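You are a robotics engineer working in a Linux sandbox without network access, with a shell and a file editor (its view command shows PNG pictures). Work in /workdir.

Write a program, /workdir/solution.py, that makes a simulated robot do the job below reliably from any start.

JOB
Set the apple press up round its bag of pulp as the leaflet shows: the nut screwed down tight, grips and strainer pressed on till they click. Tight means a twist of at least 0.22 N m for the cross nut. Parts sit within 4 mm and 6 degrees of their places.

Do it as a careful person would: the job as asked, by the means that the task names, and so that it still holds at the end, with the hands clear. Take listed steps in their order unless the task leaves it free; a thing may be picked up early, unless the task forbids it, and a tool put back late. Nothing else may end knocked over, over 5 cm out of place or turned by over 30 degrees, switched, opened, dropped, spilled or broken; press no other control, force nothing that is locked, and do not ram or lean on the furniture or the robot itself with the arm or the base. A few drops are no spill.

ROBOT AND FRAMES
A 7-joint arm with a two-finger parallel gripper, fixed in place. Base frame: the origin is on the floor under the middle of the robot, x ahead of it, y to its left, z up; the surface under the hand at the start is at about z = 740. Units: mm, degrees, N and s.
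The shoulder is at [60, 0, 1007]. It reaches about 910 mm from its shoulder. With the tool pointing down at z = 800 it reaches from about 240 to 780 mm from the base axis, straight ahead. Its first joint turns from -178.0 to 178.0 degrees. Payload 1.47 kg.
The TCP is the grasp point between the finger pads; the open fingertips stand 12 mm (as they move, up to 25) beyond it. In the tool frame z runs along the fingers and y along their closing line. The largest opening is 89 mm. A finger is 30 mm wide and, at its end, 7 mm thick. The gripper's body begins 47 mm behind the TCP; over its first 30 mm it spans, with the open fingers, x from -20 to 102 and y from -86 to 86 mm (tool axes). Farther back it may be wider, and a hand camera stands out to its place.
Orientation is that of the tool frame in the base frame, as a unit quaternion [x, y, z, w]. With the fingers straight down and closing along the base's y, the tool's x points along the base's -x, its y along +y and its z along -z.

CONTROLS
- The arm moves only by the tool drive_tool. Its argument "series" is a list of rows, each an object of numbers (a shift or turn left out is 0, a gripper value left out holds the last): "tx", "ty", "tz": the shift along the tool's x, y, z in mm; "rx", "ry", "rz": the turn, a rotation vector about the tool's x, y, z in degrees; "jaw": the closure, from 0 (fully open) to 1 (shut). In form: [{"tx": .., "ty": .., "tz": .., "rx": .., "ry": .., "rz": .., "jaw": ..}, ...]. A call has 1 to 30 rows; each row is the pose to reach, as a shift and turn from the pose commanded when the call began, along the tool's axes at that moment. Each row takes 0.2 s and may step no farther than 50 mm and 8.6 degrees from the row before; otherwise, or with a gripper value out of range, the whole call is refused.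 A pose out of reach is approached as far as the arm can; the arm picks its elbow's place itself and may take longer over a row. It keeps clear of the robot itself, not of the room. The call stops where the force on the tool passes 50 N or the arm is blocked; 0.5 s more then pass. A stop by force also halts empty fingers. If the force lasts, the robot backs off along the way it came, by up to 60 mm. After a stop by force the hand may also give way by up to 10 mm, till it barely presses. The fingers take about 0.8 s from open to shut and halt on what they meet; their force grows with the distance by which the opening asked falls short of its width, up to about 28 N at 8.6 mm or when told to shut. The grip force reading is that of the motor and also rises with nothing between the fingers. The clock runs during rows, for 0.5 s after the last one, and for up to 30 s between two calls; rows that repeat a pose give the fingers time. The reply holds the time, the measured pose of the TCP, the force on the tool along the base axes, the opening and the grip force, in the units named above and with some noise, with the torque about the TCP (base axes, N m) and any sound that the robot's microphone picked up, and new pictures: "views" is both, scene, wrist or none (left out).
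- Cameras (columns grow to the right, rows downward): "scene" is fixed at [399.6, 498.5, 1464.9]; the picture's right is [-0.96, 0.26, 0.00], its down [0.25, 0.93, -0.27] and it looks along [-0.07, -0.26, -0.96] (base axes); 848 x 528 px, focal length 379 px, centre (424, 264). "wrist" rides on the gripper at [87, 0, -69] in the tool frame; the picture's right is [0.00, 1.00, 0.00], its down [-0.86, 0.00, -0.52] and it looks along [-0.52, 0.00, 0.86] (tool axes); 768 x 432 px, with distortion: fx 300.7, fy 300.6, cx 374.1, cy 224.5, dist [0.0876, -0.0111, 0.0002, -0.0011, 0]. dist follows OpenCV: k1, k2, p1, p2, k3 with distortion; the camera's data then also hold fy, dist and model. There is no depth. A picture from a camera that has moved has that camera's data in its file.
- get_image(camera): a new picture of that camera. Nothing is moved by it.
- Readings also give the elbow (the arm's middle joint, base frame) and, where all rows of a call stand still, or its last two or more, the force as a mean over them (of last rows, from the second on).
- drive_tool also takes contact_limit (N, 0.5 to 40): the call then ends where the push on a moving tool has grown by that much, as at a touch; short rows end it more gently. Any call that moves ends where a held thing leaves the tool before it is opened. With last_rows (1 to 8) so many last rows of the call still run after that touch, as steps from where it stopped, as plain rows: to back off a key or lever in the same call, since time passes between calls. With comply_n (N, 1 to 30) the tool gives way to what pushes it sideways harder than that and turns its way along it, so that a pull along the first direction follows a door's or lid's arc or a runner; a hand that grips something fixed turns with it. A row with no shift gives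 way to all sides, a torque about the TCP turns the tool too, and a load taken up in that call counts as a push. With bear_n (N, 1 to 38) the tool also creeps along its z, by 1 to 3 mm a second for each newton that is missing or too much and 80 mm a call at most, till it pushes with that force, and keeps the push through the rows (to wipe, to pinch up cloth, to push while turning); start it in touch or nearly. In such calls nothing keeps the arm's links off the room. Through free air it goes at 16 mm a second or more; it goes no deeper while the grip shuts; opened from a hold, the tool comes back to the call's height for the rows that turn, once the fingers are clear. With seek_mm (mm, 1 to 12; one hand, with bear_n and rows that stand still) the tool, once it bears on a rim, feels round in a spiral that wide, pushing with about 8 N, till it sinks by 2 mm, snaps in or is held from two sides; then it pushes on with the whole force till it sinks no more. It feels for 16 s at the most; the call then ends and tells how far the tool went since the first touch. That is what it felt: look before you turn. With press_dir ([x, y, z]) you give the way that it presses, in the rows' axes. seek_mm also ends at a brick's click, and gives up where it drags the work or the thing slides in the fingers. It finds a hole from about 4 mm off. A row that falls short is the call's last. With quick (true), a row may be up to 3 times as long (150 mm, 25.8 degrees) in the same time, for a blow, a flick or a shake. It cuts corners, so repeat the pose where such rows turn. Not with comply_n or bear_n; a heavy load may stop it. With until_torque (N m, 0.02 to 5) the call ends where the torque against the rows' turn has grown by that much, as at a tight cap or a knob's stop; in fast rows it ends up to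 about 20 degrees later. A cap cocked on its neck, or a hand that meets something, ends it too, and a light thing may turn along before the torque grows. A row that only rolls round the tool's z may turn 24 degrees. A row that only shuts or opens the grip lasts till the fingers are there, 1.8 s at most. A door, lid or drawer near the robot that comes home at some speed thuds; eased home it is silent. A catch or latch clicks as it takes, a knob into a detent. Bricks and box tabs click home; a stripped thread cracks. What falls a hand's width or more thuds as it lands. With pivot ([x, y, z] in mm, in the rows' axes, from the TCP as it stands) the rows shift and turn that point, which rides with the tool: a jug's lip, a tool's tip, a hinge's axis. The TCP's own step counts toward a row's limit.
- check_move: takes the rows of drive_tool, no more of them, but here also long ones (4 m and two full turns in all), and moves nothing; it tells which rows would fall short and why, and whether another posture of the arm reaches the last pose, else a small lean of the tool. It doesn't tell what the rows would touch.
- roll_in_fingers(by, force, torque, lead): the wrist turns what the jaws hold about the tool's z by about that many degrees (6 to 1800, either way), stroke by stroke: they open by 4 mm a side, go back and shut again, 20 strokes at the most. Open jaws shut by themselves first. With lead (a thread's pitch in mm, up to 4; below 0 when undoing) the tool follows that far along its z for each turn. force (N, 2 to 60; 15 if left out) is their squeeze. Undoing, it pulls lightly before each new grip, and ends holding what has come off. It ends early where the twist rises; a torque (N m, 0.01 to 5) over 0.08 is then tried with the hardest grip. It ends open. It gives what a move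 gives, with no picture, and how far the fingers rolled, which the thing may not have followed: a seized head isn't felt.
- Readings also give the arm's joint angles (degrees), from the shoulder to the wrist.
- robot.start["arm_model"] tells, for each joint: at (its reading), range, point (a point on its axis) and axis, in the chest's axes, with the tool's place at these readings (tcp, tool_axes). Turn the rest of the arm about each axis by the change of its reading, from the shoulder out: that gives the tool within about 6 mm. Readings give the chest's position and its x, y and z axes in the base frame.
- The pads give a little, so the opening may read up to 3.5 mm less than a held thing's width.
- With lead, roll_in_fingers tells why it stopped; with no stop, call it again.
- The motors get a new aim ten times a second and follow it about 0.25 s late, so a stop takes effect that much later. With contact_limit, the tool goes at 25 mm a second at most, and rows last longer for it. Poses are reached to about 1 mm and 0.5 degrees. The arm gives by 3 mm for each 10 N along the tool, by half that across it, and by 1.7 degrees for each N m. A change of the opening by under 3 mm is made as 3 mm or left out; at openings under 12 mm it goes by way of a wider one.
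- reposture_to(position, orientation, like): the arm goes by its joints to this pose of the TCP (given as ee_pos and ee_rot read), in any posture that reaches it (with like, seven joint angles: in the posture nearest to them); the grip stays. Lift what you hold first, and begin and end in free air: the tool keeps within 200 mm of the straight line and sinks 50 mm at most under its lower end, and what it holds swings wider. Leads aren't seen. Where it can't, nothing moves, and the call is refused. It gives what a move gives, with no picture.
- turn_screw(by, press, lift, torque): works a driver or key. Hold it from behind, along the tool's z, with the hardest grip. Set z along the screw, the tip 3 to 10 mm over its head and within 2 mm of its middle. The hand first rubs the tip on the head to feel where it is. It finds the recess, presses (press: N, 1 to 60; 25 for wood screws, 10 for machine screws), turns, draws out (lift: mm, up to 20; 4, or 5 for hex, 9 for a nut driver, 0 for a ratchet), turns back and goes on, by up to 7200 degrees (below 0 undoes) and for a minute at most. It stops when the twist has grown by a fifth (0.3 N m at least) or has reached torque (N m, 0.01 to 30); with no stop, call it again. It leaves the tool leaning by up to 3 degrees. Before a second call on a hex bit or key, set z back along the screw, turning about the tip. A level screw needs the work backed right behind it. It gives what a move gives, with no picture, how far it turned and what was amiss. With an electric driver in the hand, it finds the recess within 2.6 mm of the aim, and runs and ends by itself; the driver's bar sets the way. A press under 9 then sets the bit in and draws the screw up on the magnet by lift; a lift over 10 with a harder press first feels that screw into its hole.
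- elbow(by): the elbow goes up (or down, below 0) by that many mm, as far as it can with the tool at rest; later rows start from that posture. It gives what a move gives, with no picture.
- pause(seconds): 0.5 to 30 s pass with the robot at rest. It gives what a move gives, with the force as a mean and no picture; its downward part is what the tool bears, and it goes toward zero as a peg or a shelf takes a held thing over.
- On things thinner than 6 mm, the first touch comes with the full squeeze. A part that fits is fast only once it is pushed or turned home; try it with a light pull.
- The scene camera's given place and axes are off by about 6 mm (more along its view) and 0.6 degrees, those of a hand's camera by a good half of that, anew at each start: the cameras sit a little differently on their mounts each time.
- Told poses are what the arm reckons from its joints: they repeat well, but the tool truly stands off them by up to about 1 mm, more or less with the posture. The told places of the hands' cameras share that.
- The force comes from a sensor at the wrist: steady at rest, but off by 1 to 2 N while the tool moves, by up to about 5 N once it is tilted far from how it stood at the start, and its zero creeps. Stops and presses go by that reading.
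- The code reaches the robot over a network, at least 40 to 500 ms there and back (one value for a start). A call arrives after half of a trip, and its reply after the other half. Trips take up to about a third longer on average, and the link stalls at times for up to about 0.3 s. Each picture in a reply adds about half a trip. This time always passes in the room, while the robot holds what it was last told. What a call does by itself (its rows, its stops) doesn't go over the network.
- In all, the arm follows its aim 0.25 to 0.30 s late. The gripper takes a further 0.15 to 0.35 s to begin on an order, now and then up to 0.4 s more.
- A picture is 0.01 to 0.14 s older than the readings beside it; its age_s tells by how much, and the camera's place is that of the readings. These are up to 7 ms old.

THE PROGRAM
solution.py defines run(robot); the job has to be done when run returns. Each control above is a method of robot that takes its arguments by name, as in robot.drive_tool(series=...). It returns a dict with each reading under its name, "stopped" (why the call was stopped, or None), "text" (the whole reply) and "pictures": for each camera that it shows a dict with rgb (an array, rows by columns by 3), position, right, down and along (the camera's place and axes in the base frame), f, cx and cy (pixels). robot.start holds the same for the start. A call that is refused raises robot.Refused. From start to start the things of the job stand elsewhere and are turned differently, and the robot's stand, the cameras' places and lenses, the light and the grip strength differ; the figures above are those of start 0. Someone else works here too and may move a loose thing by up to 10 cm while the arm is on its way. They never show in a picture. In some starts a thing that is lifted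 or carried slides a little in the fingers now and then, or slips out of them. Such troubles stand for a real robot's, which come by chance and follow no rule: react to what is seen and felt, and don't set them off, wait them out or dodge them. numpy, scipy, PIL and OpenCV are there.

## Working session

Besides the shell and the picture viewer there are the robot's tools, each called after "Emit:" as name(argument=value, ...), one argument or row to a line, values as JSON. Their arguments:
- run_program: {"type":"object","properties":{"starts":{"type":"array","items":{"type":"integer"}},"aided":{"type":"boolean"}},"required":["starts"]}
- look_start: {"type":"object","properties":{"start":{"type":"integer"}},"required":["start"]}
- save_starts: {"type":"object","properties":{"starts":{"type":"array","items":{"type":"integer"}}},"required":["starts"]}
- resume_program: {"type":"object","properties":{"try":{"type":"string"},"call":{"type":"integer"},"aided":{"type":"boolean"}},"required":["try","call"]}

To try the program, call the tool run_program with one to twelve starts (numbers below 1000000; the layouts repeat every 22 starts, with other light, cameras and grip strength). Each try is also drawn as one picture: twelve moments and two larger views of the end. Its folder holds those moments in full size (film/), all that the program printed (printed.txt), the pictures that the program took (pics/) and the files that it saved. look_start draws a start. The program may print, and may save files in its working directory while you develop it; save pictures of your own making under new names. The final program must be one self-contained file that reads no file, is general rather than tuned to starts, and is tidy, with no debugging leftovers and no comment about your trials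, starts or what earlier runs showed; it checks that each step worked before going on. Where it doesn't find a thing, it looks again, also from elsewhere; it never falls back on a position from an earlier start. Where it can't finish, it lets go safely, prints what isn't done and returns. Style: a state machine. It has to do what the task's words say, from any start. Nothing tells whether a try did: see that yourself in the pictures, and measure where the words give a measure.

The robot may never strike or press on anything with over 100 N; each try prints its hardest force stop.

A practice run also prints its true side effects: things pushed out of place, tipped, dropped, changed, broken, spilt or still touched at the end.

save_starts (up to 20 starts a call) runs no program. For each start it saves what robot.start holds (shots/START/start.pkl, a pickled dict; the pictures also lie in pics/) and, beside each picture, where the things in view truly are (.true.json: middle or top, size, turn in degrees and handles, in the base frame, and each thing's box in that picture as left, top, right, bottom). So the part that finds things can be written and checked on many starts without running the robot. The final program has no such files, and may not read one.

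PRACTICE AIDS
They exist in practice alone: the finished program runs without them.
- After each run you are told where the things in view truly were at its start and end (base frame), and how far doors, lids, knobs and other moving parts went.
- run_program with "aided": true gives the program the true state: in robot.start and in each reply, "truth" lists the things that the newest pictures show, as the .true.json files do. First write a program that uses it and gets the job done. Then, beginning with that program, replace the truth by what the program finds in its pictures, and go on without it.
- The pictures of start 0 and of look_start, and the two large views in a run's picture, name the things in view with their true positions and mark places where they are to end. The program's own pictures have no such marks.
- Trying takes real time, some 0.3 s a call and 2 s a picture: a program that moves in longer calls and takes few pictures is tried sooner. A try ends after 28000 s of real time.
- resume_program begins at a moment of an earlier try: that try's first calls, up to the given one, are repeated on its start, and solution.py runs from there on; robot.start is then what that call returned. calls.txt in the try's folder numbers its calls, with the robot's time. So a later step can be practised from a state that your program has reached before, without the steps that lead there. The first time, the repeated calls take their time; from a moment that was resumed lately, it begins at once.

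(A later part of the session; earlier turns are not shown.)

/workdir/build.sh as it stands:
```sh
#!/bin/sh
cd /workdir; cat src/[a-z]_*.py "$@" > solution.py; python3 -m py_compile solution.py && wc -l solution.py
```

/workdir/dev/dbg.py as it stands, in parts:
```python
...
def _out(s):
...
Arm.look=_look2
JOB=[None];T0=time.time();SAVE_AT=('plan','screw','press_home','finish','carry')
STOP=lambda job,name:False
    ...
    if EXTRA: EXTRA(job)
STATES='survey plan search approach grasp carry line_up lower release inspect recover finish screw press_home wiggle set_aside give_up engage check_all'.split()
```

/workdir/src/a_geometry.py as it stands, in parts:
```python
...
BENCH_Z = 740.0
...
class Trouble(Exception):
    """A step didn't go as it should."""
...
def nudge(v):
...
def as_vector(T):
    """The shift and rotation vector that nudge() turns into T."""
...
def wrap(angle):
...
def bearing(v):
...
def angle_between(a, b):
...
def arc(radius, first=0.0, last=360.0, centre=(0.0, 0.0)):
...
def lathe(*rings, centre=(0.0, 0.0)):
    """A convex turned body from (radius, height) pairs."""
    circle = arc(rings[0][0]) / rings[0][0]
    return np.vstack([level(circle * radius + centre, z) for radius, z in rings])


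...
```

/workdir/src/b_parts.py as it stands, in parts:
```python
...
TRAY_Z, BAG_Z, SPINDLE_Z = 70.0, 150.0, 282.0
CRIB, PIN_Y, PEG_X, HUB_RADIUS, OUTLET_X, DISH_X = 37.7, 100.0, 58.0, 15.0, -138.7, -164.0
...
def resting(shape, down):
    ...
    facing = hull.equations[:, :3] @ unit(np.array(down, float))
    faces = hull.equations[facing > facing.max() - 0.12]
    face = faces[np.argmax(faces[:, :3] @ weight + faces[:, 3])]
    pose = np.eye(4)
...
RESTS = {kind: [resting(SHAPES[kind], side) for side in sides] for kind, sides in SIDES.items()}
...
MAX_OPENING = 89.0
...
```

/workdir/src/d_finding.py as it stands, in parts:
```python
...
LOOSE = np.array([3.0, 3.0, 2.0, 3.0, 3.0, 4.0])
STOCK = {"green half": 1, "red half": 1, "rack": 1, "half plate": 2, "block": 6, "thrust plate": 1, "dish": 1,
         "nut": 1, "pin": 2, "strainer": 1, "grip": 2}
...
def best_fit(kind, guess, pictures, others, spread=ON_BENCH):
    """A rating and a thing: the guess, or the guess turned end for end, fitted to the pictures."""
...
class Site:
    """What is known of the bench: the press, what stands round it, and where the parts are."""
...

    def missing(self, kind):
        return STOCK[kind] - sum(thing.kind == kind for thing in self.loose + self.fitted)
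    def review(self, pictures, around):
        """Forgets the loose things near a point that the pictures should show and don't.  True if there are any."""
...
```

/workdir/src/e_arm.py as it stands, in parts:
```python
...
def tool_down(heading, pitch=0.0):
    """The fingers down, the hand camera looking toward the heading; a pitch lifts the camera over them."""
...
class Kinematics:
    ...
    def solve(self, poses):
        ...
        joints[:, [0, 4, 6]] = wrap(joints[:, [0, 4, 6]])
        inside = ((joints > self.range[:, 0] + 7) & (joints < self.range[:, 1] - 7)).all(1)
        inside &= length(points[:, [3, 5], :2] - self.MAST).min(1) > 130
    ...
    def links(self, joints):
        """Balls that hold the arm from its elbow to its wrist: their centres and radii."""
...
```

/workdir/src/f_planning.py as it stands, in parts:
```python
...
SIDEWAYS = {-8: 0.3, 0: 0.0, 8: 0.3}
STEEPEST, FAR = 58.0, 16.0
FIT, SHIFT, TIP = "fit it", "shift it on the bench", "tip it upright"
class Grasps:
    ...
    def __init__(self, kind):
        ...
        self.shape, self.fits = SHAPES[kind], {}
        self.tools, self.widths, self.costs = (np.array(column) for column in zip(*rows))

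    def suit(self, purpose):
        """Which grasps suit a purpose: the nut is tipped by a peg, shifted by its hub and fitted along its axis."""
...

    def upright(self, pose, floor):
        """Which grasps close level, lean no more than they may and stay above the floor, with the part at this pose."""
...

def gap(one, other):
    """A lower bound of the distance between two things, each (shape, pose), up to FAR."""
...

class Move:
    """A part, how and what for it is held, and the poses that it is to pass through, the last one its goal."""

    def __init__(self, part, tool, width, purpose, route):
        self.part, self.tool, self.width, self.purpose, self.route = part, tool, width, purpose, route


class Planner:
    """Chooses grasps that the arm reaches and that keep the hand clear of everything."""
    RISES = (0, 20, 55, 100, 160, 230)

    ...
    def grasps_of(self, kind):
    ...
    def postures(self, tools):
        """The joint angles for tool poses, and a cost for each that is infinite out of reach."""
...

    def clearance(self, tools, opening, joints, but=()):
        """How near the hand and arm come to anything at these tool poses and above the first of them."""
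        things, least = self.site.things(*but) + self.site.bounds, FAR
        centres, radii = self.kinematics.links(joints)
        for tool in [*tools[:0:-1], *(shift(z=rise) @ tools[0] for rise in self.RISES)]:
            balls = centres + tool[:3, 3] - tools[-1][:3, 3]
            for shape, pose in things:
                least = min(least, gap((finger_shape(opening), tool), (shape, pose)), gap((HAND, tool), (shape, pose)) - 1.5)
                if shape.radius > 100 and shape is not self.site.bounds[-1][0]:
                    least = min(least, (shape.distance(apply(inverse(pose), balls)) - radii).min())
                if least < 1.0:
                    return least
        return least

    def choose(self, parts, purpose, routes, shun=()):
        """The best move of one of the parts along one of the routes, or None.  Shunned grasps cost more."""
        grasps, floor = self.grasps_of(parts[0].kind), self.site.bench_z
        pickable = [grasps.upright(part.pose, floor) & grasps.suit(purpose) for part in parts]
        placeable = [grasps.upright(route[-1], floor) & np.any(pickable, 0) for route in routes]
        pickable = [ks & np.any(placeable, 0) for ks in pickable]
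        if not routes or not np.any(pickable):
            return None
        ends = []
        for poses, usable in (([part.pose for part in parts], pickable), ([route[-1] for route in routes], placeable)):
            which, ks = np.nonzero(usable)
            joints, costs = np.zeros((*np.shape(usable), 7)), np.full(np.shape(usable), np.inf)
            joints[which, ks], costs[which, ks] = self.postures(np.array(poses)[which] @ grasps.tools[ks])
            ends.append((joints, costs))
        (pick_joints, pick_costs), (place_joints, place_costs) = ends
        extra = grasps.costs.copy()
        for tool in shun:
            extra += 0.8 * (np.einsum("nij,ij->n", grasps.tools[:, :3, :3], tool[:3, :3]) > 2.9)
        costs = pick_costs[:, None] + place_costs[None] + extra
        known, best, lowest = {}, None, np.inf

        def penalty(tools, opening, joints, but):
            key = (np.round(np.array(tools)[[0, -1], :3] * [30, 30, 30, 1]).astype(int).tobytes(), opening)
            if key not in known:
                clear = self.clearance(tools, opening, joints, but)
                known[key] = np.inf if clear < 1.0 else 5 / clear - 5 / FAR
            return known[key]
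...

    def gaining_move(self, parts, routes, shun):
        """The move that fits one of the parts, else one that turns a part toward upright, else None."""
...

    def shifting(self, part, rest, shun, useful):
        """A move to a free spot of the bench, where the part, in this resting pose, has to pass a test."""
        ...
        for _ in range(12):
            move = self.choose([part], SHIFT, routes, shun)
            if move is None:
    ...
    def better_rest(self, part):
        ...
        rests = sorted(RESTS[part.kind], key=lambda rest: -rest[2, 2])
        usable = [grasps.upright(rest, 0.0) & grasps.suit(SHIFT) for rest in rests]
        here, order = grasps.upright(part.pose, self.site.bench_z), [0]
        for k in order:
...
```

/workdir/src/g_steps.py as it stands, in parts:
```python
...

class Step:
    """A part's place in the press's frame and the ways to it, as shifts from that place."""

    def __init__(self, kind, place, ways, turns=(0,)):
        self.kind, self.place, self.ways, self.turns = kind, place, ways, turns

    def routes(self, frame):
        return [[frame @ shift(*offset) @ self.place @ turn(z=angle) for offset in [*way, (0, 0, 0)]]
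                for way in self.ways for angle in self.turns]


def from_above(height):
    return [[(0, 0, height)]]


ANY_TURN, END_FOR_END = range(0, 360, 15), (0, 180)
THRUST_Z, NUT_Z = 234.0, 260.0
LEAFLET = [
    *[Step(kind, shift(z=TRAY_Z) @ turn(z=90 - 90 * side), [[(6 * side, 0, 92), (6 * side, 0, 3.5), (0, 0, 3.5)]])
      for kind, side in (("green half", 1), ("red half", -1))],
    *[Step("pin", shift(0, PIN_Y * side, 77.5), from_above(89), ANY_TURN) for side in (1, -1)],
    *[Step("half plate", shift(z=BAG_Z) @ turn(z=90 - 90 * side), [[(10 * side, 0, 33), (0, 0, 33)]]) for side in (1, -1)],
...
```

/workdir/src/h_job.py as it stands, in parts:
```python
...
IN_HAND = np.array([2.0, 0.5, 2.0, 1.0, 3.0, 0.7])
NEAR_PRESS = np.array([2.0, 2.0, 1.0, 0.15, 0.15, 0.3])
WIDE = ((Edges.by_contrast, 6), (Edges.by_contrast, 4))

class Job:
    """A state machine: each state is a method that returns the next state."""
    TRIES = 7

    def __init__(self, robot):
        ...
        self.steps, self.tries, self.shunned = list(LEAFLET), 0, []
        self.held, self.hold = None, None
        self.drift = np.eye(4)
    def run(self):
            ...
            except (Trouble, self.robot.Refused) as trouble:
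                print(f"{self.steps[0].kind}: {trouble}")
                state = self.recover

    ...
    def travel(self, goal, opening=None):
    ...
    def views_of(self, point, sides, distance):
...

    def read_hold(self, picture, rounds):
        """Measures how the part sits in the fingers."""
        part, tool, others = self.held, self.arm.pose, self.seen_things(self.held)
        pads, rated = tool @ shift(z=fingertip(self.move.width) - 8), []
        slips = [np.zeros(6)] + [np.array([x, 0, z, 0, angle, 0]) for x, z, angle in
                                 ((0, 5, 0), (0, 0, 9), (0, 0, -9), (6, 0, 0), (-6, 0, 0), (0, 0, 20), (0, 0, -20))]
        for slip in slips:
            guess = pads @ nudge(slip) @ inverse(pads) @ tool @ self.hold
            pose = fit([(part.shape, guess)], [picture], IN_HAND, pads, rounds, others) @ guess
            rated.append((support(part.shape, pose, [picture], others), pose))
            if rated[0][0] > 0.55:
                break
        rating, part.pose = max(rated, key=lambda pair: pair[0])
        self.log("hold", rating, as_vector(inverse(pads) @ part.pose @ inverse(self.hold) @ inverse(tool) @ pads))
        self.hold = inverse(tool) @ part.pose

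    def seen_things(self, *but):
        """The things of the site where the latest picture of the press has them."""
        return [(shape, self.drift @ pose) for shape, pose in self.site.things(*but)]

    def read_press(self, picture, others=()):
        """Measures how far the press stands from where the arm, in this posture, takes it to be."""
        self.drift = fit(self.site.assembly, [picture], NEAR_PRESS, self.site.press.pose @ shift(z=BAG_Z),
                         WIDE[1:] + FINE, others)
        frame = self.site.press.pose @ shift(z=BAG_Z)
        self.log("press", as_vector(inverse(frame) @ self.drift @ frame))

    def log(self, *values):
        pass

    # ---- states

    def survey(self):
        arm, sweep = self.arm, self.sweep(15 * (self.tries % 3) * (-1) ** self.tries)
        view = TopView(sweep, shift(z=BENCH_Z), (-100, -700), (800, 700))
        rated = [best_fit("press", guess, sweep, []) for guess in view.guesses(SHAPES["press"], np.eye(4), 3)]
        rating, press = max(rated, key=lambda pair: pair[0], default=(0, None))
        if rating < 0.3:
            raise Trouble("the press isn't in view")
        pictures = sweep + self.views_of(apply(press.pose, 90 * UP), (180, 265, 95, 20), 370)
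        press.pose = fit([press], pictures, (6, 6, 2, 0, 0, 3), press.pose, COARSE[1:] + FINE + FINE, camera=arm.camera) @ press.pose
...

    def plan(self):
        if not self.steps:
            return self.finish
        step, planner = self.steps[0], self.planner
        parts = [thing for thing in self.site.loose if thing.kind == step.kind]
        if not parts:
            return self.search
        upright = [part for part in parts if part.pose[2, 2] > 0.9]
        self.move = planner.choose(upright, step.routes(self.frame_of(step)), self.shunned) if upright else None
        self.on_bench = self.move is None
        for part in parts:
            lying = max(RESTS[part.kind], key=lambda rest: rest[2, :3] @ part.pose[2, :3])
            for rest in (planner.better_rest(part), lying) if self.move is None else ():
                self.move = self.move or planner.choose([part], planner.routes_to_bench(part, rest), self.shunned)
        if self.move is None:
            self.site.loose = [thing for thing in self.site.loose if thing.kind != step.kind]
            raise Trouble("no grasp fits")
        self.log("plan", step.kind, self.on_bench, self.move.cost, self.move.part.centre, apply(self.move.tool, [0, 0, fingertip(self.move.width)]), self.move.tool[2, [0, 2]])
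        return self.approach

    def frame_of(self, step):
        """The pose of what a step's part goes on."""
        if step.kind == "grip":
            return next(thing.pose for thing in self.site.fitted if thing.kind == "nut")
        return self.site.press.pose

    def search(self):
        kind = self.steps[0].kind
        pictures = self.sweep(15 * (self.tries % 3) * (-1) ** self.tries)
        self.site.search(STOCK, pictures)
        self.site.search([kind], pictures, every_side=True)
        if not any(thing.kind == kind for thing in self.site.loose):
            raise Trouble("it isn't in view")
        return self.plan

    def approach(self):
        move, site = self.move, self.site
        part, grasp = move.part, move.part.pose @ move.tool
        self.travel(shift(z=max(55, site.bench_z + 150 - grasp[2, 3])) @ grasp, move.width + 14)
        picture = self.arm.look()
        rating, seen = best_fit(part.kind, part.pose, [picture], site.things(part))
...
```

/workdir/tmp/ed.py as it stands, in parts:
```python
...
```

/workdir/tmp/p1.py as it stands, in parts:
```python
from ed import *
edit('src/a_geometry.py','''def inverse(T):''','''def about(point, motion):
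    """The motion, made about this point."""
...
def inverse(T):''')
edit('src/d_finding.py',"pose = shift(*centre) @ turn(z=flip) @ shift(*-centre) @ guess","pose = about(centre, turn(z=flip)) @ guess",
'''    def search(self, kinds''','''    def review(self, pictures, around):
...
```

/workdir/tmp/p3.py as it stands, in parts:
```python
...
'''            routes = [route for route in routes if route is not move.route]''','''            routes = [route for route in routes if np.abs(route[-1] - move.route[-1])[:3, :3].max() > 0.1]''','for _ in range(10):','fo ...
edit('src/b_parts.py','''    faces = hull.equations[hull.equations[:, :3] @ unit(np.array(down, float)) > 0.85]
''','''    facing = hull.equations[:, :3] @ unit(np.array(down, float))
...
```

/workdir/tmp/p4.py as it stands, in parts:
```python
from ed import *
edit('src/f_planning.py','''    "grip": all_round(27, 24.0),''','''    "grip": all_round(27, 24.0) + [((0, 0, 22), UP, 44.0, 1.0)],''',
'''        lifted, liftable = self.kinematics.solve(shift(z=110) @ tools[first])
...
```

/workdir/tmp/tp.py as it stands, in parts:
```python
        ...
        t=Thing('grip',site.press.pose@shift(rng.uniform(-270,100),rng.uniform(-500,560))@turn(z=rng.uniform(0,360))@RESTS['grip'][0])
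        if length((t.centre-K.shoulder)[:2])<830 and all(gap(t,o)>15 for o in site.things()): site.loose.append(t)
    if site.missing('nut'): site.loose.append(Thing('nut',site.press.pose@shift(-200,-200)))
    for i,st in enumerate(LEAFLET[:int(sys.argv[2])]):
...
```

View /workdir/shots/11/pics/000_scene.png

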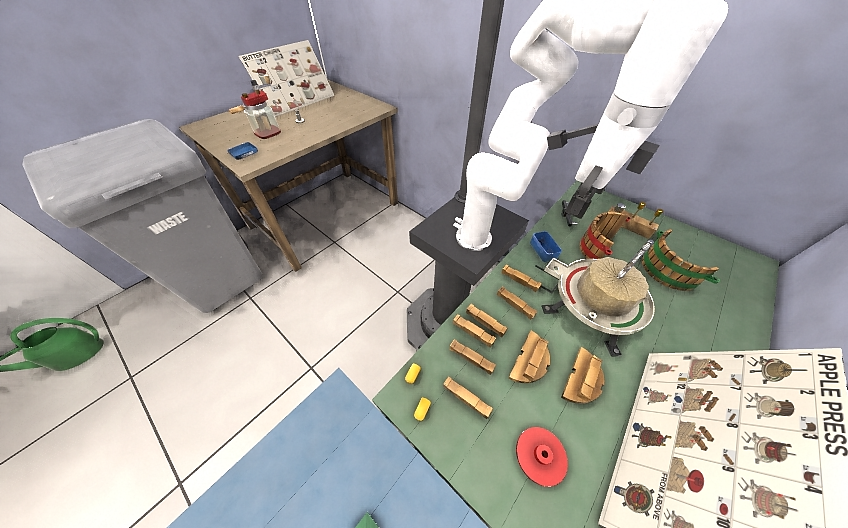

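```bash
cd /workdir/tmp; cat > p5.py <<'E'
from ed import *
edit('src/e_arm.py','self.range[:, 0] + 7) & (joints < self.range[:, 1] - 7)','self.range[:, 0] + 4) & (joints < self.range[:, 1] - 4)')
between('src/f_planning.py','    def upright(self, pose, floor):','def gap(','''    def level(self, pose):
        """Which grasps close level and lean no more than they may, with the part at this pose."""
        upward = pose[2, :3] @ self.tools[:, :3, :3]
        return (np.abs(upward[:, 1]) < 0.22) & (-upward[:, 2] > np.cos(np.radians(STEEPEST)))

    def above(self, pose, floor):
        """Which grasps keep the hand above the floor, with the part at this pose."""
        upward, heights = pose[2, :3] @ self.tools[:, :3, :3], (pose @ self.tools)[:, 2, 3]
        tips = self.tips * upward[:, 2] - 15 * np.abs(upward[:, 0]) - (self.widths / 2 + 16) * np.abs(upward[:, 1])
        return heights + np.minimum(tips, (upward @ HAND.corners.T).min(1) - 4) > floor + 2

    def fit(self, k):
        """Whether the hand touches the part with its pads alone."""
        if k not in self.fits:
            self.fits[k] = all(gap((shape, self.tools[k]), (self.shape, np.eye(4))) > 1.0
                               for shape in (finger_shape(self.widths[k] + 5), HAND))
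        return self.fits[k]


''')
edit('src/f_planning.py','''        self.tools, self.widths, self.costs = (np.array(column) for column in zip(*rows))
''','''        self.tools, self.widths, self.costs = (np.array(column) for column in zip(*rows))
        self.tips = np.array([fingertip(width) for width in self.widths])
''','''usable = [grasps.upright(rest, 0.0) & grasps.suit(SHIFT) for rest in rests]''','''usable = [grasps.level(rest) & grasps.above(rest, 0.0) & grasps.suit(SHIFT) for rest in rests]''',
'''here, order = grasps.upright(part.pose, self.site.bench_z), [0]''','''here, order = grasps.level(part.pose) & grasps.above(part.pose, self.site.bench_z), [0]''')
between('src/f_planning.py','class Move:','class Planner:','''class Move:
    """What is to be done with a part: where the tool picks it and how the tool then holds it (both in the
    part's frame), its width there, the opening to come with, and the poses on its way, the last one its goal."""

    def __init__(self, part, purpose, pick, tool, width, opening, route):
        self.part, self.purpose, self.pick, self.tool = part, purpose, pick, tool
        self.width, self.opening, self.route = width, opening, route


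''')
between('src/f_planning.py','    def clearance(','    def gaining_move(','''    def clearance(self, tools, opening, joints, but=()):
        """How near the hand and arm come to anything at these tool poses and above the first and last of them."""
        things, least = self.site.things(*but) + self.site.bounds, FAR
        centres, radii = self.kinematics.links(joints)
        ends = [tools[0]] + [tools[-1]] * bool(np.abs(tools[-1] - tools[0])[:2].max() > 0.1)
        for tool in [*tools[::-1], *(shift(z=rise) @ end for rise in self.RISES for end in ends)]:
            balls = centres + tool[:3, 3] - tools[-1][:3, 3]
            for shape, pose in things:
                least = min(least, gap((finger_shape(opening), tool), (shape, pose)), gap((HAND, tool), (shape, pose)) - 1.5)
                if shape.radius > 100 and shape is not self.site.bounds[-1][0]:
                    least = min(least, (shape.distance(apply(inverse(pose), balls)) - radii).min())
                if least < TIGHTEST:
                    return least
        return least

    def crowding(self, tools, opening, joints, but=()):
        """A cost that grows as the clearance shrinks."""
        clear = self.clearance(tools, opening, joints, but)
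        return np.inf if clear < TIGHTEST else 5 / clear - 5 / FAR

    def tilted(self, part, angle):
        """The part's pose with its far side raised by an angle, as fingers that reach out so will leave it."""
        outward = unit((part.centre - self.kinematics.shoulder) * [1, 1, 0])
        pose = about(part.centre, turn(*angle * np.cross(outward, UP))) @ part.pose
        return shift(z=apply(part.pose, part.shape.corners)[:, 2].min() - apply(pose, part.shape.corners)[:, 2].min()) @ pose

    def choose(self, parts, purpose, routes, shun, tilt=0.0):
        """The best move of one of the parts along one of the routes, or None.  Shunned grasps cost more."""
        grasps, floor = self.grasps_of(parts[0].kind), self.site.bench_z
        origins, goals = [self.tilted(part, tilt) for part in parts], [route[-1] for route in routes]
        pickable = [grasps.suit(purpose) & grasps.level(part.pose) & grasps.above(origin, floor)
                    for part, origin in zip(parts, origins)]
        placeable = [grasps.level(goal) & grasps.above(goal, floor) & np.any(pickable, 0) for goal in goals]
        if not np.any(placeable):
            return None
        pick_joints, pick_costs = self.posture_table(origins, grasps, pickable & np.any(placeable, 0))
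        place_joints, place_costs = self.posture_table(goals, grasps, np.array(placeable))
        costs = pick_costs[:, None] + place_costs[None] + grasps.costs
        for tool in shun:
            costs += 0.8 * (np.einsum("nij,ij->n", grasps.tools[:, :3, :3], tool[:3, :3]) > 2.9)
        known, best, lowest = {}, None, np.inf
        for p, r, k in zip(*np.unravel_index(np.argsort(costs, axis=None), costs.shape)):
            cost, part, tool, width = costs[p, r, k], parts[p], grasps.tools[k], grasps.widths[k]
            if cost >= lowest - 0.1 or len(known) > (400 if best else 2500):
                break
            if not grasps.fit(k):
                continue
            grasp, opening = origins[p] @ tool, width + 14 + tilt / 3
            ends = [([pose @ tool for pose in routes[r]], width + 8, place_joints[r, k]), ([grasp], opening, pick_joints[p, k])]
            keys = [(np.round(np.array(tools)[[0, -1], :3] * [30, 30, 30, 1]).astype(int).tobytes(), wide) for tools, wide, _ in ends]
            for key, end in zip(keys, ends):
                if key not in known and cost + sum(known.get(key, 0) for key in keys) < lowest:
                    known[key] = self.crowding(*end, [part])
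            cost += sum(known.get(key, np.inf) for key in keys)
            if cost < lowest and all(gap((finger_shape(opening), shift(z=z) @ grasp), part) > 1 for z in (0, 6, 14, 28)):
                best, lowest = Move(part, purpose, inverse(part.pose) @ grasp, tool, width, opening, routes[r]), cost
                best.cost = cost
        return best

    def posture_table(self, poses, grasps, usable):
        """Joint angles and costs for each pose of a part and each grasp; infinite costs for those not usable."""
        which, ks = np.nonzero(usable)
        joints, costs = np.zeros((*usable.shape, 7)), np.full(usable.shape, np.inf)
        joints[which, ks], costs[which, ks] = self.postures(np.array(poses)[which] @ grasps.tools[ks])
        return joints, costs

    def pressing(self, point):
        """The best tool pose that has the shut fingertips on a point from above, or None."""
        tools = np.array([shift(*point) @ tool_down(heading, pitch) @ shift(z=-fingertip(0))
                          for heading in range(0, 360, 15) for pitch in (0, -8, 8)])
        joints, costs = self.postures(tools)
        costs += 20 * (1 + tools[:, 2, 2])
        for k in np.flatnonzero(np.isfinite(costs)):
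            costs[k] += self.crowding([shift(z=8) @ tools[k]], 0, joints[k])
        return tools[costs.argmin()] if np.isfinite(costs.min()) else None

    def next_move(self, parts, routes, shun):
        """A move that gains something, else one that takes a part, as it lies, to where there is such a move."""
        move = self.gaining_move(parts, routes, shun)
        for tilt, part in itertools.product((0, 16, 22, 28), parts):
            move = move or self.shifting(part, resting(part.shape, -part.pose[2, :3]), shun,
                                         lambda: self.gaining_move([part], routes, ()), tilt)
        return move

''')
edit('src/f_planning.py','RISES = (0, 20,','RISES = (20,','STEEPEST, FAR = 58.0, 16.0','STEEPEST, TIGHTEST, FAR = 58.0, 1.0, 16.0',
'def shifting(self, part, rest, shun, useful):','def shifting(self, part, rest, shun, useful, tilt=0.0):','self.choose([part], SHIFT, routes, shun)','self.choose([part], SHIFT, routes, shun, tilt)')
edit('tmp/tp.py',"and all(gap(t,o)>15 for o in site.things())","and all(gap(t,o)>15 for o in site.things()) and length((t.centre-site.press.centre)[:2])>190","shift(-200,-200)","shift(-200,300)")
E
python3 p5.py; export OMP_NUM_THREADS=1; (timeout 500 python3 tp.py 13 18 7 12 19 17 > o1.txt &  sleep 2; timeout 500 python3 tp.py 6 12 11 18 > o2.txt;  timeout 300 python3 tp.py 0 6 19 3 >> o2.txt; wait); cat o1.txt o2.txt
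```

```text
== 7 |nu s2 t3 f0|gr NONE[([-264.0, 362.0], 489, -110), ([-46.0, 273.0], 588, 140)] t40|gr NONE[([-264.0, 362.0], 489, -110), ([-46.0, 273.0], 588, 140)] t36|di f2|st f3
== 12 |nu s1 t3 f0|gr NONE[([76.0, 365.0], 757, -50), ([-205.0, 415.0], 561, 125)] t31|gr NONE[([76.0, 365.0], 757, -50), ([-205.0, 415.0], 561, 125)] t32|di f2|st f3
== 19 |nu s1 t3 f0|gr NONE[([93.0, 227.0], 630, -171), ([-239.0, 383.0], 463, -157)] t34|gr NONE[([93.0, 227.0], 630, -171), ([-239.0, 383.0], 463, -157)] t33|di f3|st f3
== 17 |nu s2 t4 f1|gr NONE[([-181.0, 429.0], 492, -63), ([-196.0, 499.0], 547, 43)] t34|gr NONE[([-181.0, 429.0], 492, -63), ([-196.0, 499.0], 547, 43)] t36|di f6|st f4
== 11 |bl f3|bl f3|bl f4(30,30)|bl f4(30,30)|bl f3|bl f7
== 18 |bl f3|bl f3|bl f4(30,30)|bl f9|bl f3|bl f3
== 19 |gr f1|re f5|pi f1|pi f1|ha f3|ha f3
== 3 |gr f3|re f1|pi f1|pi f2|ha f3(30,30)|ha f3(30,30)
```

```bash
cd /workdir/tmp; cat > p6.py <<'E'
from ed import *
edit('src/b_parts.py','''facing.max() - 0.12]
    face = faces[np.argmax(faces[:, :3] @ weight + faces[:, 3])]''','''facing.max() - 0.12]
    face = faces[np.argmax(faces[:, :3] @ (weight + unit(np.array(down, float))) + faces[:, 3])]''')
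edit('src/a_geometry.py','''    circle = arc(rings[0][0]) / rings[0][0]
''','''    angles = np.radians(np.arange(0.5, 24, 1 if rings[0][0] < 20 else 0.5) * 15)
    circle = np.c_[np.cos(angles), np.sin(angles)]
''')
between('src/h_job.py','    def read_hold(','    def log(','''    def read_hold(self, picture, rounds):
        """Measures how the part sits in the fingers."""
        part, tool, others = self.held, self.arm.pose, self.seen_things(self.held)
        pads, rated = tool @ shift(z=fingertip(self.move.width) - 8), []
        for x, z, angle in SLIPS:
            guess = pads @ nudge([x, 0, z, 0, angle, 0]) @ inverse(pads) @ tool @ self.hold
            pose = fit([(part.shape, guess)], [picture], IN_HAND, pads, rounds, others) @ guess
            rated.append((support(part.shape, pose, [picture], others), pose))
            if rated[0][0] > 0.55:
                break
        rating, part.pose = max(rated, key=lambda pair: pair[0])
        self.log("hold", rating, len(rated), as_vector(inverse(pads) @ part.pose @ inverse(self.hold) @ inverse(tool) @ pads))
        if rating < 0.25:
            raise Trouble("it isn't seen in the fingers")
        self.hold = inverse(tool) @ part.pose

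    def check_hold(self):
        if self.arm.opening < max(self.move.width - 5.5, 0.6):
            raise Trouble("it left the fingers")

    def seen_things(self, *but):
        """The things of the site where the latest picture of the press has them."""
        return [(shape, self.drift @ pose) for shape, pose in self.site.things(*but)]

    def read_press(self, picture, part):
        """Measures how far the press stands from where the arm, in this posture, takes it to be."""
        frame = self.site.press.pose @ shift(z=BAG_Z)
        self.drift = fit([thing for thing in self.site.assembly if thing is not part], [picture], NEAR_PRESS, frame,
                         WIDE[1:] + FINE, [(part.shape, self.drift @ part.pose)])
        self.log("press", as_vector(inverse(frame) @ self.drift @ frame))

    def read_part(self, part, spread=LOOSE):
        """Measures a part at the press in a new picture, and tells how well the picture bears it out."""
        picture = self.arm.look()
        self.read_press(picture, part)
        others = self.seen_things(part)
        pose = refine(part.shape, self.drift @ part.pose, [picture], spread, WIDE[1:] + FINE, others)
        part.pose = inverse(self.drift) @ pose
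        return support(part.shape, pose, [picture], others)

    def tool_for(self, pose):
        """The tool's pose that has the held part at this pose of the site."""
        return self.drift @ pose @ inverse(self.hold)

    def frame_of(self, step):
        """The frame of a step's place: the press's, moved as the parts that bear this one are."""
        press = self.site.press.pose
        if step.kind == "grip":
            return next(thing.pose for thing in self.site.fitted if thing.kind == "nut")
        if step.kind != "block":
            return press
        crib = [inverse(press) @ thing.pose for thing in self.site.fitted if thing.kind in ("half plate", "block")]
        layer = crib[:len(crib) // 2 * 2][-2:]
        x, y, yaw = 0.8 * np.mean([(*pose[:2, 3], wrap(4 * bearing(pose[:2, 0])) / 4) for pose in layer], axis=0)
        return press @ shift(x, y) @ turn(z=yaw)

    def rise(self, height):
        """Goes straight up, gently at first."""
        self.arm.follow([shift(z=z) @ self.arm.aim for z in (3, 8, 16, 30, 50, 80, height) if z <= height])

    def twist(self, angle, step, **options):
        """Turns the hand clockwise about the spindle.  True if it got all the way."""
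        arm, centre = self.arm, (self.arm.aim @ self.hold)[:3, 3]
        angles = np.linspace(0, angle, 1 + int(np.ceil(abs(angle) / step)))[1:]
        return arm.drive([about(centre, turn(z=-a)) @ arm.aim for a in angles], **options)

''')
between('src/h_job.py','    def plan(self):',None,'''    def plan(self):
        if not self.steps:
            return self.finish
        self.tries += 1
        if self.tries > self.TRIES:
            return self.give_up
        step = self.steps[0]
        parts = [thing for thing in self.site.loose if thing.kind == step.kind]
        if not parts:
            raise Trouble("it isn't in view")
        self.move = self.planner.next_move(parts, step.routes(self.frame_of(step)), self.shunned)
        if self.move is None:
            self.site.loose = [thing for thing in self.site.loose if thing not in parts]
            raise Trouble("no grasp fits")
        self.log("plan", step.kind, self.move.purpose, self.move.cost, self.move.part.centre, apply(self.move.tool, [0, 0, fingertip(self.move.width)]), self.move.tool[2, [0, 2]])
        return self.approach

    def approach(self):
        """Goes over the part and checks that it and its neighbours still lie as they were seen."""
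        move, site, part = self.move, self.site, self.move.part
        grasp, before = part.pose @ move.pick, part.centre
        self.travel(shift(z=max(55, site.bench_z + 150 - grasp[2, 3])) @ grasp, move.opening)
        picture, self.drift = self.arm.look(), np.eye(4)
        if site.on_press(part):
            rating = self.read_part(part)
        else:
            rating, seen = best_fit(part.kind, part.pose, [picture], site.things(part))
            rating, part.pose = rating * (seen.pose[:3, 2] @ part.pose[:3, 2] > 0.9), seen.pose
        self.log("seen", rating, part.centre - before)
        if rating < Site.LIKELY:
            site.loose.remove(part)
        if site.review([picture], before) or rating < Site.LIKELY:
            return self.search
        return self.grasp if length(part.centre - before) < 9 else self.plan

    def grasp(self):
        arm, move = self.arm, self.move
        self.grasped_at = self.drift @ move.part.pose @ move.pick
        arm.settle(shift(z=42) @ self.grasped_at, 0.8)
        if not arm.move(self.grasped_at, 5, contact_limit=5):
            raise Trouble("the fingers met something on the way down")
        arm.set_opening(0)
        self.log("grasp", arm.opening, move.width, as_vector(inverse(self.grasped_at) @ arm.pose), arm.force)
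        if not -4.5 < arm.opening - move.width < 2.5 or arm.opening < 0.6:
            raise Trouble("the fingers didn't close on it")
        self.hold, self.drift = inverse(move.tool), np.eye(4)
        if move.purpose == TIP:
            return self.tip
        self.held = move.part
        return self.lift

    def tip(self):
        """Rolls the nut upright, with its weight on the bench."""
        arm, move = self.arm, self.move
        aside = shift(*(self.grasped_at - move.origin @ move.tool)[:3, 3])
        rows, last = [], arm.aim
        for pose in move.route:
            rows += arm.line(aside @ pose @ move.tool, start=last)
            last = rows[-1]
        if not arm.drive(rows + [last], contact_limit=12):
            raise Trouble("it met something as it was tipped")
        self.log("tipped", arm.opening, arm.force, arm.torque)
        self.held = move.part
        return self.release

    def lift(self):
        self.rise(110 if self.grasped_at[2, 3] < BENCH_Z + 220 else 60)
        self.log("lifted", self.arm.opening, self.arm.force, self.arm.torque)
        self.check_hold()
        self.read_hold(self.arm.look(), COARSE[1:] + FINE)
        return self.carry

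    def carry(self):
        self.check_way()
        self.travel(shift(z=4) @ self.tool_for(self.move.route[0]))
        self.check_hold()
        return self.line_up

    def check_way(self):
        """Checks that the route is still open to the hand if the part has slid in the fingers."""
        slip = as_vector(self.hold @ self.move.tool)
        if length(slip[:3]) > 3 or length(slip[3:]) > 3:
            tools = [pose @ inverse(self.hold) for pose in self.move.route]
            joints, reached = self.arm.kinematics.solve(tools)
            if not reached.all() or np.isinf(self.planner.crowding(tools, self.move.width + 8, joints[-1], [self.held])):
                raise Trouble("it has slid too far in the fingers")

    def line_up(self):
        """Takes the part along its route to just over its place, measuring on the way."""
        arm, route = self.arm, self.move.route
        for k, pose in enumerate(route[:-1]):
            if k and not arm.move(self.tool_for(pose), 5, contact_limit=5):
                raise Trouble("it met something on the way in")
            if k == 0 or pose[2, 3] < route[k - 1][2, 3] - 1:
                self.centre_on(pose)
        return self.lower

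    def centre_on(self, pose):
        """Brings the held part to a pose by what the pictures show of it and of the press."""
        for _ in range(3):
            before, picture = self.tool_for(pose), self.arm.look()
            self.read_hold(picture, WIDE + FINE)
            if self.move.purpose == FIT:
                self.held.pose = inverse(self.drift) @ self.held.pose
                self.read_press(picture, self.held)
            self.check_way()
            change = as_vector(inverse(before) @ self.tool_for(pose))
            self.arm.settle(self.tool_for(pose))
            self.check_hold()
            if length(change[:3]) < 3 and length(change[3:]) < 3:
                break

    def lower(self):
        """Lowers the part till it touches.  If that comes too early, it measures again and then feels round."""
        arm, route, step = self.arm, self.move.route, self.steps[0]
        slack = step.slack if self.move.purpose == FIT else 4.0
        for k, (x, y) in enumerate(HOPS if self.move.purpose == FIT else HOPS[:2]):
            if k == 1:
                arm.move(self.tool_for(route[-2]), 8)
                self.centre_on(route[-2])
            goal = shift(*self.site.press.pose[:3, :2] @ (x, y)) @ self.tool_for(route[-1])
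            if k > 1:
                above = shift(z=arm.pose[2, 3] + 3 - goal[2, 3]) @ goal
                arm.drive([shift(z=3) @ arm.aim, above, above])
            if arm.aim[2, 3] - goal[2, 3] < slack + 5 or arm.move(shift(z=slack + 4) @ goal, 3, contact_limit=4):
                arm.move(shift(z=-5) @ goal, 1.2, contact_limit=3)
            self.check_hold()
            self.log("lowered", k, arm.pose[2, 3] - goal[2, 3], bool(arm.stopped), arm.force, (arm.pose - goal)[:2, 3])
            if arm.pose[2, 3] - goal[2, 3] < slack:
                return self.start_thread if step.kind == "nut" and self.move.purpose == FIT else self.release
        raise Trouble("it doesn't go into its place")

    def release(self):
        arm, part = self.arm, self.held
        part.pose, self.held = inverse(self.drift) @ arm.pose @ self.hold, None
        arm.set_opening(self.move.width + 8)
        self.rise(70 if arm.aim[2, 3] < BENCH_Z + 260 else 45)
        if self.move.purpose != FIT:
            part.pose = self.site.settled(part)
            return self.plan
        return self.press_home if self.steps[0].clicks else self.inspect

    def start_thread(self):
        return None

    def press_home(self):
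        return None

    def inspect(self):
        """Checks that the part sits in its place, and goes on to the next step."""
        part, step = self.move.part, self.steps[0]
        rating = self.read_part(part)
        offset, tilt = step.miss(part, self.frame_of(step))
        self.log("placed", rating, offset, tilt, as_vector(inverse(self.move.route[-1]) @ part.pose))
        if rating < 0.3:
            self.site.loose.remove(part)
        if rating < 0.3 or offset > 3.5 or tilt > 5:
            raise Trouble("it isn't seen in its place")
        self.site.loose.remove(part)
        self.site.fitted.append(part)
        self.steps.pop(0)
        self.move, self.tries, self.shunned = None, 0, []
        return self.plan

    def recover(self):
        """Gets the hand empty and clear."""
        arm = self.arm
        self.tries += 1
        if self.tries > self.TRIES:
            return self.give_up
        if self.site is None:
            return self.survey
        self.let_go()
        if self.move:
            self.shunned.append(self.move.tool)
        return self.search

    def let_go(self):
        """Puts what the hand holds back where it was picked, opens the fingers and goes up."""
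        arm, part = self.arm, self.held
        if part and arm.opening > max(self.move.width - 5.5, 0.6):
            self.travel(shift(z=60) @ self.grasped_at)
            arm.move(self.grasped_at, 3, contact_limit=4)
            part.pose = arm.pose @ self.hold
        elif part:
            self.site.loose.remove(part)
        self.held = None
        if self.move:
            arm.set_opening(max(arm.opening + 8, self.move.width + 8))
        self.rise(30)

    def search(self):
        """Looks for what is missing, first near the last part and then all over the bench."""
        site, kind = self.site, self.steps[0].kind
        if self.move:
            around = self.move.origin[:3, 3]
            pictures = self.views_of(around, (180, 110, 250), 330)
            site.review(pictures, around)
            site.search(STOCK, pictures, around)
            site.search([kind], pictures, around, every_side=True)
        if site.missing(kind):
            pictures = self.sweep(15 * (self.tries % 3) * (-1) ** self.tries)
            site.search(STOCK, pictures)
            site.search([kind], pictures, every_side=True)
        self.move = None
        return self.plan

    def give_up(self):
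        try:
            self.let_go()
        except (Trouble, self.robot.Refused) as trouble:
            print(f"The hand couldn't be cleared: {trouble}")
        print("Not done:", ", ".join(step.kind for step in self.steps))

    def finish(self):
        self.arm.follow(self.arm.ascent(self.arm.aim, BENCH_Z + 420), MAX_OPENING)
        print("The press is set up.")


def run(robot):
    Job(robot).run()
''')
edit('src/h_job.py','''WIDE = (''','''SLIPS = [(0, 0, 0), (0, 5, 0), (0, 0, 9), (0, 0, -9), (6, 0, 0), (-6, 0, 0), (0, 0, 20), (0, 0, -20)]
HOPS = 1.3 * np.array([(0, 0), (0, 0), (1, 0), (-1, 0), (0, 1), (0, -1), (1, 1), (-1, -1), (1, -1), (-1, 1)])
WIDE = (''','TRIES = 7','TRIES = 16','self.held, self.hold = None, None','self.held = self.hold = self.grasped_at = None',
'''print(f"{self.steps[0].kind}: {trouble}")
                state = self.recover''','''print(f"{self.steps[0].kind if self.steps else 'end'}: {trouble}")
                state = self.recover if self.steps else None''')
edit('src/f_planning.py','''        self.width, self.opening, self.route = width, opening, route
''','''        self.width, self.opening, self.route, self.origin = width, opening, route, part.pose
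''')
edit('src/d_finding.py','''    def missing(self, kind):''','''    def on_press(self, part):
        """Whether a part lies on the press or in the dish's guide rather than free on the bench."""
        x, y, z = apply(inverse(self.press.pose), part.centre)
        return np.hypot(x, y) < 160 and z > 60 or part.kind == "dish" and np.hypot(x - DISH_X, y) < 15

    def settled(self, part):
        """The pose in which a part that was let go on the bench comes to rest."""
        rest = resting(part.shape, -part.pose[2, :3])
        spin = part.pose[:3, :3] @ rest[:3, :3].T
        return shift(*part.centre[:2], self.bench_z) @ turn(z=bearing(spin[:2, 0] + [spin[1, 1], -spin[0, 1]])) @ rest

    def missing(self, kind):''')
between('src/g_steps.py','class Step:','def from_above','''class Step:
    """A part's place in the press's frame, the ways to it as shifts from that place, and the turns
    that it may have there.  The slack is how far over its place it may come to rest unpressed."""

    def __init__(self, kind, place, ways, turns=(0,), slack=2.5):
        self.kind, self.place, self.ways, self.turns, self.slack = kind, place, ways, turns, slack
        self.clicks = kind in ("grip", "strainer")

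    def routes(self, frame):
        return [[frame @ shift(*offset) @ self.place @ turn(z=angle) for offset in [*way, (0, 0, 0)]]
                for way in self.ways for angle in self.turns]

    def miss(self, part, frame):
        """How far a part is from its place, and by what angle."""
        offset = inverse(frame @ self.place) @ part.pose
        yaw = 0 if self.turns is ANY_TURN else np.abs(wrap(bearing(offset[:2, 0]) - np.array(self.turns))).min()
        return length(apply(offset, part.shape.middle) - apply(turn(z=bearing(offset[:2, 0])), part.shape.middle)), \\
            max(yaw, angle_between(offset[:3, 2], UP))


''')
E
python3 p6.py; export OMP_NUM_THREADS=1; python3 -c "
from base import *
R=pickle.load(open('rests.pkl','rb'))
print([(k,i,RESTS[k][i][2].round(2)) for k in R for i in range(len(R[k])) if np.abs(R[k][i]-RESTS[k][i]).max()>0.01])"; timeout 500 python3 tp.py 13 16 7 12 19 17
```

```text
[('green half', 0, array([0., 0., 1., 0.])), ('green half', 1, array([ -0.,   0.,  -1., 105.])), ('green half', 3, array([ 0.99,  0.  ,  0.16, -2.51])), ('red half', 0, array([0., 0., 1., 0.])), ('red half', 1, array([ -0.,   0.,  -1., 105.])), ('red half', 3, array([ 0.99,  0.  ,  0.14, -2.52])), ('thrust plate', 0, array([0., 0., 1., 0.])), ('thrust plate', 1, array([-0.,  0., -1., 26.])), ('nut', 0, array([ 0.  , -1.  ,  0.  , 14.87])), ('grip', 0, array([-1. ,  0. ,  0. , 11.9])), ('grip', 1, array([0., 0., 1., 0.])), ('grip', 2, array([-0.,  0., -1., 44.])), ('pin', 0, array([-1.  ,  0.  ,  0.06,  3.07])), ('strainer', 0, array([-1.  ,  0.  ,  0.  , 13.68])), ('strainer', 1, array([-0.,  0., -1., 41.]))]
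== 7 |nu s2 t3 f0|gr f3|gr f5
== 12 |nu s1 t3 f0|gr f4|gr s2 f3
== 19 |nu s1 t3 f0|gr f4|gr s1 f4
== 17 |nu s2 t5 f1|gr s1 f3|gr s1 f5
```

```bash
cd /workdir/tmp; cat > p7.py <<'E'
from ed import *
edit('src/h_job.py',"aside = shift(*(self.grasped_at - move.origin @ move.tool)[:3, 3])","aside = self.grasped_at @ inverse(move.origin @ move.tool)")
between('src/g_steps.py','        return length(apply(offset','def from_above','''        return length(apply(offset, part.shape.middle) - part.shape.middle), max(yaw, angle_between(offset[:3, 2], UP))


''') if 0 else None
s=open('/workdir/src/g_steps.py').read();i=s.index('        offset = inverse(frame @ self.place)');j=s.index('def from_above')
open('/workdir/src/g_steps.py','w').write(s[:i]+'''        offset, middle = inverse(frame @ self.place) @ part.pose, part.shape.middle
        yaw = 0 if self.turns is ANY_TURN else np.abs(wrap(bearing(offset[:2, 0]) - np.array(self.turns))).min()
        return length(apply(offset, middle) - middle), max(yaw, angle_between(offset[:3, 2], UP))


'''+s[j:])
edit('dev/dbg.py',"STATES='survey plan search approach grasp carry line_up lower release inspect recover finish screw press_home wiggle set_aside give_up engage check_all'","STATES='survey plan search approach grasp tip lift carry line_up lower release inspect recover finish start_thread screw press_home give_up check_all'",
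"SAVE_AT=('plan','screw','press_home','finish','carry')","SAVE_AT=('plan','screw','press_home','finish','carry','start_thread','recover')")
E
python3 p7.py; cd ..; cat > dev/x.py <<'E'

RESUME=('/workdir/runs/011_start4/st342.pkl','plan')
def start_thread(self):
    arm=self.arm
    def rep(tag):
        self.log(tag,'z',(arm.pose@self.hold)[2,3]-self.site.bench_z,'xy',(arm.pose-arm.aim)[:2,3],'j7',arm.joints[6],'F',arm.force,'T',arm.torque,arm.opening,arm.stopped)
    rep('start');arm.look()
    self.twist(-160-arm.joints[6],8);rep('back')
    for k in range(8):
        self.twist(40,8,bear_n=4);rep('fw');arm.aim=arm.pose
    _out(arm.text)
    arm.look()
    return None
Job.start_thread=start_thread
E
./build.sh dev/dbg.py dev/x.py
```

```text
1776 solution.py
```

Emit:
resume_program(
  try="011_start4",
  call=342,
)

```text
start 4: the program ran to its end; ended at 948 s after 120 calls; force stops 0; side effects: press nut is still touched; picture: runs/012_start4/film.png
truly, at the start (base frame, mm): half plate middle [440.0, -324.0, 758.0], turned -90.0 degrees; half plate middle [566.0, -327.0, 758.0], turned -86.0 degrees; press block middle [269.0, -90.0, 752.0], turned -98.0 degrees; press block middle [286.0, -270.0, 752.0], turned -36.0 degrees; press block middle [308.0, -360.0, 752.0], turned 2.0 degrees; press block middle [279.0, -408.0, 752.0], turned -4.0 degrees; press block middle [364.0, -482.0, 752.0], turned 33.0 degrees; press block middle [324.0, -611.0, 752.0], turned -68.0 degrees; thrust plate middle [509.0, -507.0, 753.0], turned -91.0 degrees; blue juice dish middle [304.0, 116.0, 762.0], turned 22.0 degrees; green basket half middle [662.0, 141.0, 792.0], turned -161.0 degrees; red basket half middle [435.0, 141.0, 792.0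], turned 88.0 degrees; basket pin middle [449.0, 333.0, 795.0], turned -90.0 degrees; basket pin middle [504.0, 333.0, 795.0], turned -90.0 degrees; cross nut middle [280.0, 297.0, 755.0], turned -94.0 degrees; outlet strainer middle [395.0, 333.0, 791.0], turned -90.0 degrees
truly, at the end (base frame, mm): half plate middle [522.0, -102.0, 908.0], turned -90.0 degrees; half plate middle [447.0, -102.0, 908.0], turned 90.0 degrees; press block middle [486.0, -63.0, 962.0], turned 0.0 degrees; press block middle [485.0, -139.0, 962.0], turned 0.0 degrees; press block middle [447.0, -102.0, 946.0], turned -90.0 degrees; press block middle [523.0, -102.0, 946.0], turned -90.0 degrees; press block middle [485.0, -140.0, 930.0], turned 180.0 degrees; press block middle [485.0, -64.0, 930.0], turned 0.0 degrees; thrust plate middle [484.0, -101.0, 987.0], turned -52.0 degrees; blue juice dish middle [304.0, 116.0, 762.0], turned 22.0 degrees; green basket half middle [523.0, -102.0, 862.0], turned -90.0 degrees; red basket half middle [447.0, -102.0, 862.0], turned 90.0 degrees; basket pin middle [485.0, -200.0, 868.0], turned 136.0 degrees; basket pin middle [485.0, -2.0, 868.0], turned -29.0 degrees; cross nut middle [485.0, -102.0, 1029.0], turned -172.0 degrees; outlet strainer middle [395.0, 333.0, 791.0], turned -90.0 degrees
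nut: it doesn't go into its place
```

```bash
cd /workdir; grep -v 'look ' runs/012_start4/log.txt | cut -c1-200
```

```text
plan #342 t0 w652
   plan nut tip it upright 3.62 [279.3 296.3 754.4] [-58.0 -3.6 26.8] [-0.64 -0.77]
approach #342 t0 w652
   seen 0.76 [-1.3 0.7 -0.1]
grasp #347 t717 w660
   grasp 10.00 9.60 [0.10 0.04 0.02 -0.03 0.07 0.21] [-0.1 0.1 -1.4]
tip #351 t726 w667
   tipped 10.00 [-0.5 -0.4 1.3] [0.04 0.10 0.06]
release #352 t731 w673
plan #354 t734 w676
   plan nut fit it 0.99 [313.1 294.5 760.0] [-0.0 0.0 4.0] [-0.00 -1.00]
approach #354 t734 w676
   seen 0.56 [-1.4 -0.7 0.1]
search #358 t742 w683
plan #370 t766 w703
   plan nut fit it 0.81 [311.7 293.7 760.1] [-0.0 0.0 4.0] [-0.00 -1.00]
approach #370 t766 w703
   seen 0.54 [-0.24 -0.06 0.06]
grasp #374 t774 w709
   grasp 30.40 30.00 [0.05 0.34 -0.29 0.11 0.01 -0.14] [-0.40 0.30 0.10]
lift #378 t784 w717
   lifted 30.40 [-0.3 -0.3 -3.0] [0.05 -0.03 0.01]
   hold 0.53 8 [-0.1 0.6 -0.5 0.5 3.6 0.1]
carry #380 t786 w721
line_up #383 t796 w731
   hold 0.60 8 [5.1 0.1 -3.4 0.1 -2.5 -0.1]
   press [0.6 2.0 -0.6 -0.1 -0.0 -0.1]
   hold 0.62 1 [-0.91 -0.03 0.31 0.12 -0.93 -0.02]
   press [0.1 2.1 -0.6 -0.0 0.1 -0.1]
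lower #389 t804 w743
   lowered 0 3.64 True [-0.3 -0.1 -2.1] [0.24 0.12]
   hold 0.59 1 [0.30 0.06 -0.07 -0.01 -0.04 -0.10]
   press [-0.0 1.9 -0.9 -0.0 0.1 -0.1]
   lowered 1 3.90 True [-0.5 0.0 -1.5] [-0.08 -0.09]
   lowered 2 4.00 True [0.0 -0.2 -2.3] [-0.38 0.20]
   lowered 3 3.91 True [-0.3 -0.3 -2.5] [0.72 -0.19]
   lowered 4 4.00 True [-0.2 -0.3 -1.7] [-0.38 -0.19]
   lowered 5 3.80 True [-0.2 -0.4 -2.4] [-0.19 -0.29]
   lowered 6 3.90 True [-0.4 -0.7 -2.4] [-0.08 0.70]
   lowered 7 3.71 True [-0.3 -0.2 -2.6] [0.51 -0.29]
   lowered 8 3.00 True [0.0 -0.8 -2.2] [0.31 -0.40]
   lowered 9 3.91 True [-0.3 -0.3 -2.2] [-0.38 0.71]
   TROUBLE it doesn't go into its place
recover #414 t846 w792
search #420 t861 w810
plan #432 t885 w829
   plan nut fit it 1.12 [313.6 298.1 764.2] [0.0 0.0 4.0] [-0.00 -1.00]
approach #432 t885 w829
   seen 0.62 [-1.6 -5.3 -0.0]
grasp #436 t896 w838
   grasp 30.40 30.00 [0.13 -0.37 0.07 -0.03 -0.16 -0.16] [0.00 -0.20 0.20]
lift #440 t905 w844
   lifted 30.40 [0.1 -0.5 -3.3] [0.07 0.02 0.00]
   hold 0.61 8 [0.6 0.6 1.5 0.6 0.4 -0.1]
carry #442 t908 w850
line_up #445 t917 w861
   hold 0.63 1 [0.34 0.13 -0.38 0.32 0.35 -0.00]
   press [0.2 2.0 -0.6 -0.0 0.1 -0.1]
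lower #449 t922 w869
   lowered 0 1.98 True [1.4 -0.7 -1.9] [1.1 -0.0]
start_thread #451 t926 w873
   start z 283.35 xy [0.00 0.00] j7 3.60 F [1.4 -0.7 -1.9] T [0.00 0.02 0.01] 30.40 stopped in row 7: the force on the tool changed by as much as was asked; the commanded pose now lies on the row's li
   back z 283.45 xy [-0.55 0.79] j7 -160.60 F [0.0 -0.5 -3.1] T [0.08 0.01 0.00] 30.40 None
   fw z 274.96 xy [-0.46 0.68] j7 -120.20 F [0.0 0.1 -2.7] T [0.06 0.03 0.01] 30.40 None
   fw z 272.86 xy [1.6 -0.1] j7 -80.00 F [4.1 0.3 1.5] T [0.19 0.38 0.05] 30.40 None
   fw z 272.46 xy [0.9 -1.4] j7 -39.70 F [8.0 -3.9 -0.4] T [0.44 0.20 0.05] 30.40 None
   fw z 272.37 xy [-0.5 -2.2] j7 0.20 F [7.3 -5.8 1.4] T [0.34 0.01 0.06] 30.40 None
   fw z 272.27 xy [-1.3 -1.2] j7 39.80 F [0.8 -5.6 2.6] T [0.19 -0.17 0.03] 30.40 None
   fw z 272.07 xy [-1.7 -0.4] j7 79.20 F [-2.7 -5.4 1.3] T [0.06 -0.29 0.04] 30.40 None
   fw z 271.78 xy [-1.6 1.4] j7 118.50 F [-8.2 -3.2 2.6] T [-0.07 -0.20 0.04] 30.40 None
   fw z 271.50 xy [-0.3 1.9] j7 158.00 F [-7.5 -1.7 1.5] T [-0.14 0.15 0.04] 30.40 None
clock: 947.7
ee_pos: [484.4, -102.5, 1041.1]
ee_rot: [-0.069, 0.998, 0.009, -0.013]
wrist_force: [-7.5, -1.7, 1.5]
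torque: [-0.14, 0.15, 0.04]
width: 30.4
grasp_force: 28.3
joint angles: [-15.4, -6.8, 1.5, 111.9, 0.7, 76.7, 158.0]
elbow: [76.8, -3.0, 1304.2]
joints allow a turn about the tool's z of: [20.0, -330.0]
chest position: [-0.1, -0.0, 1007.0]
chest axes: [[1.0, 0.0, 0.0003], [0.0, 1.0, 0.0], [-0.0003, 0.0, 1.0]]
```

```bash
cd /workdir/tmp; cat > v.py <<'E'
from base import *
r='012_start4';print(looks(r))
ims=[]
for n in (380,384,446,452):
    d=look(r,n);p=d['pic']
    T=d['tool']@inverse(d['move'].tool)
    ims.append(draw(p,[(d['held'].shape,T)],3)[450:1296,750:1500])
save(np.hstack([ims[0],ims[1],ims[3]]))
E
python3 v.py
```

```text
[347, 358, 362, 366, 370, 374, 380, 384, 387, 393, 424, 428, 432, 436, 442, 446, 452, 462]
```

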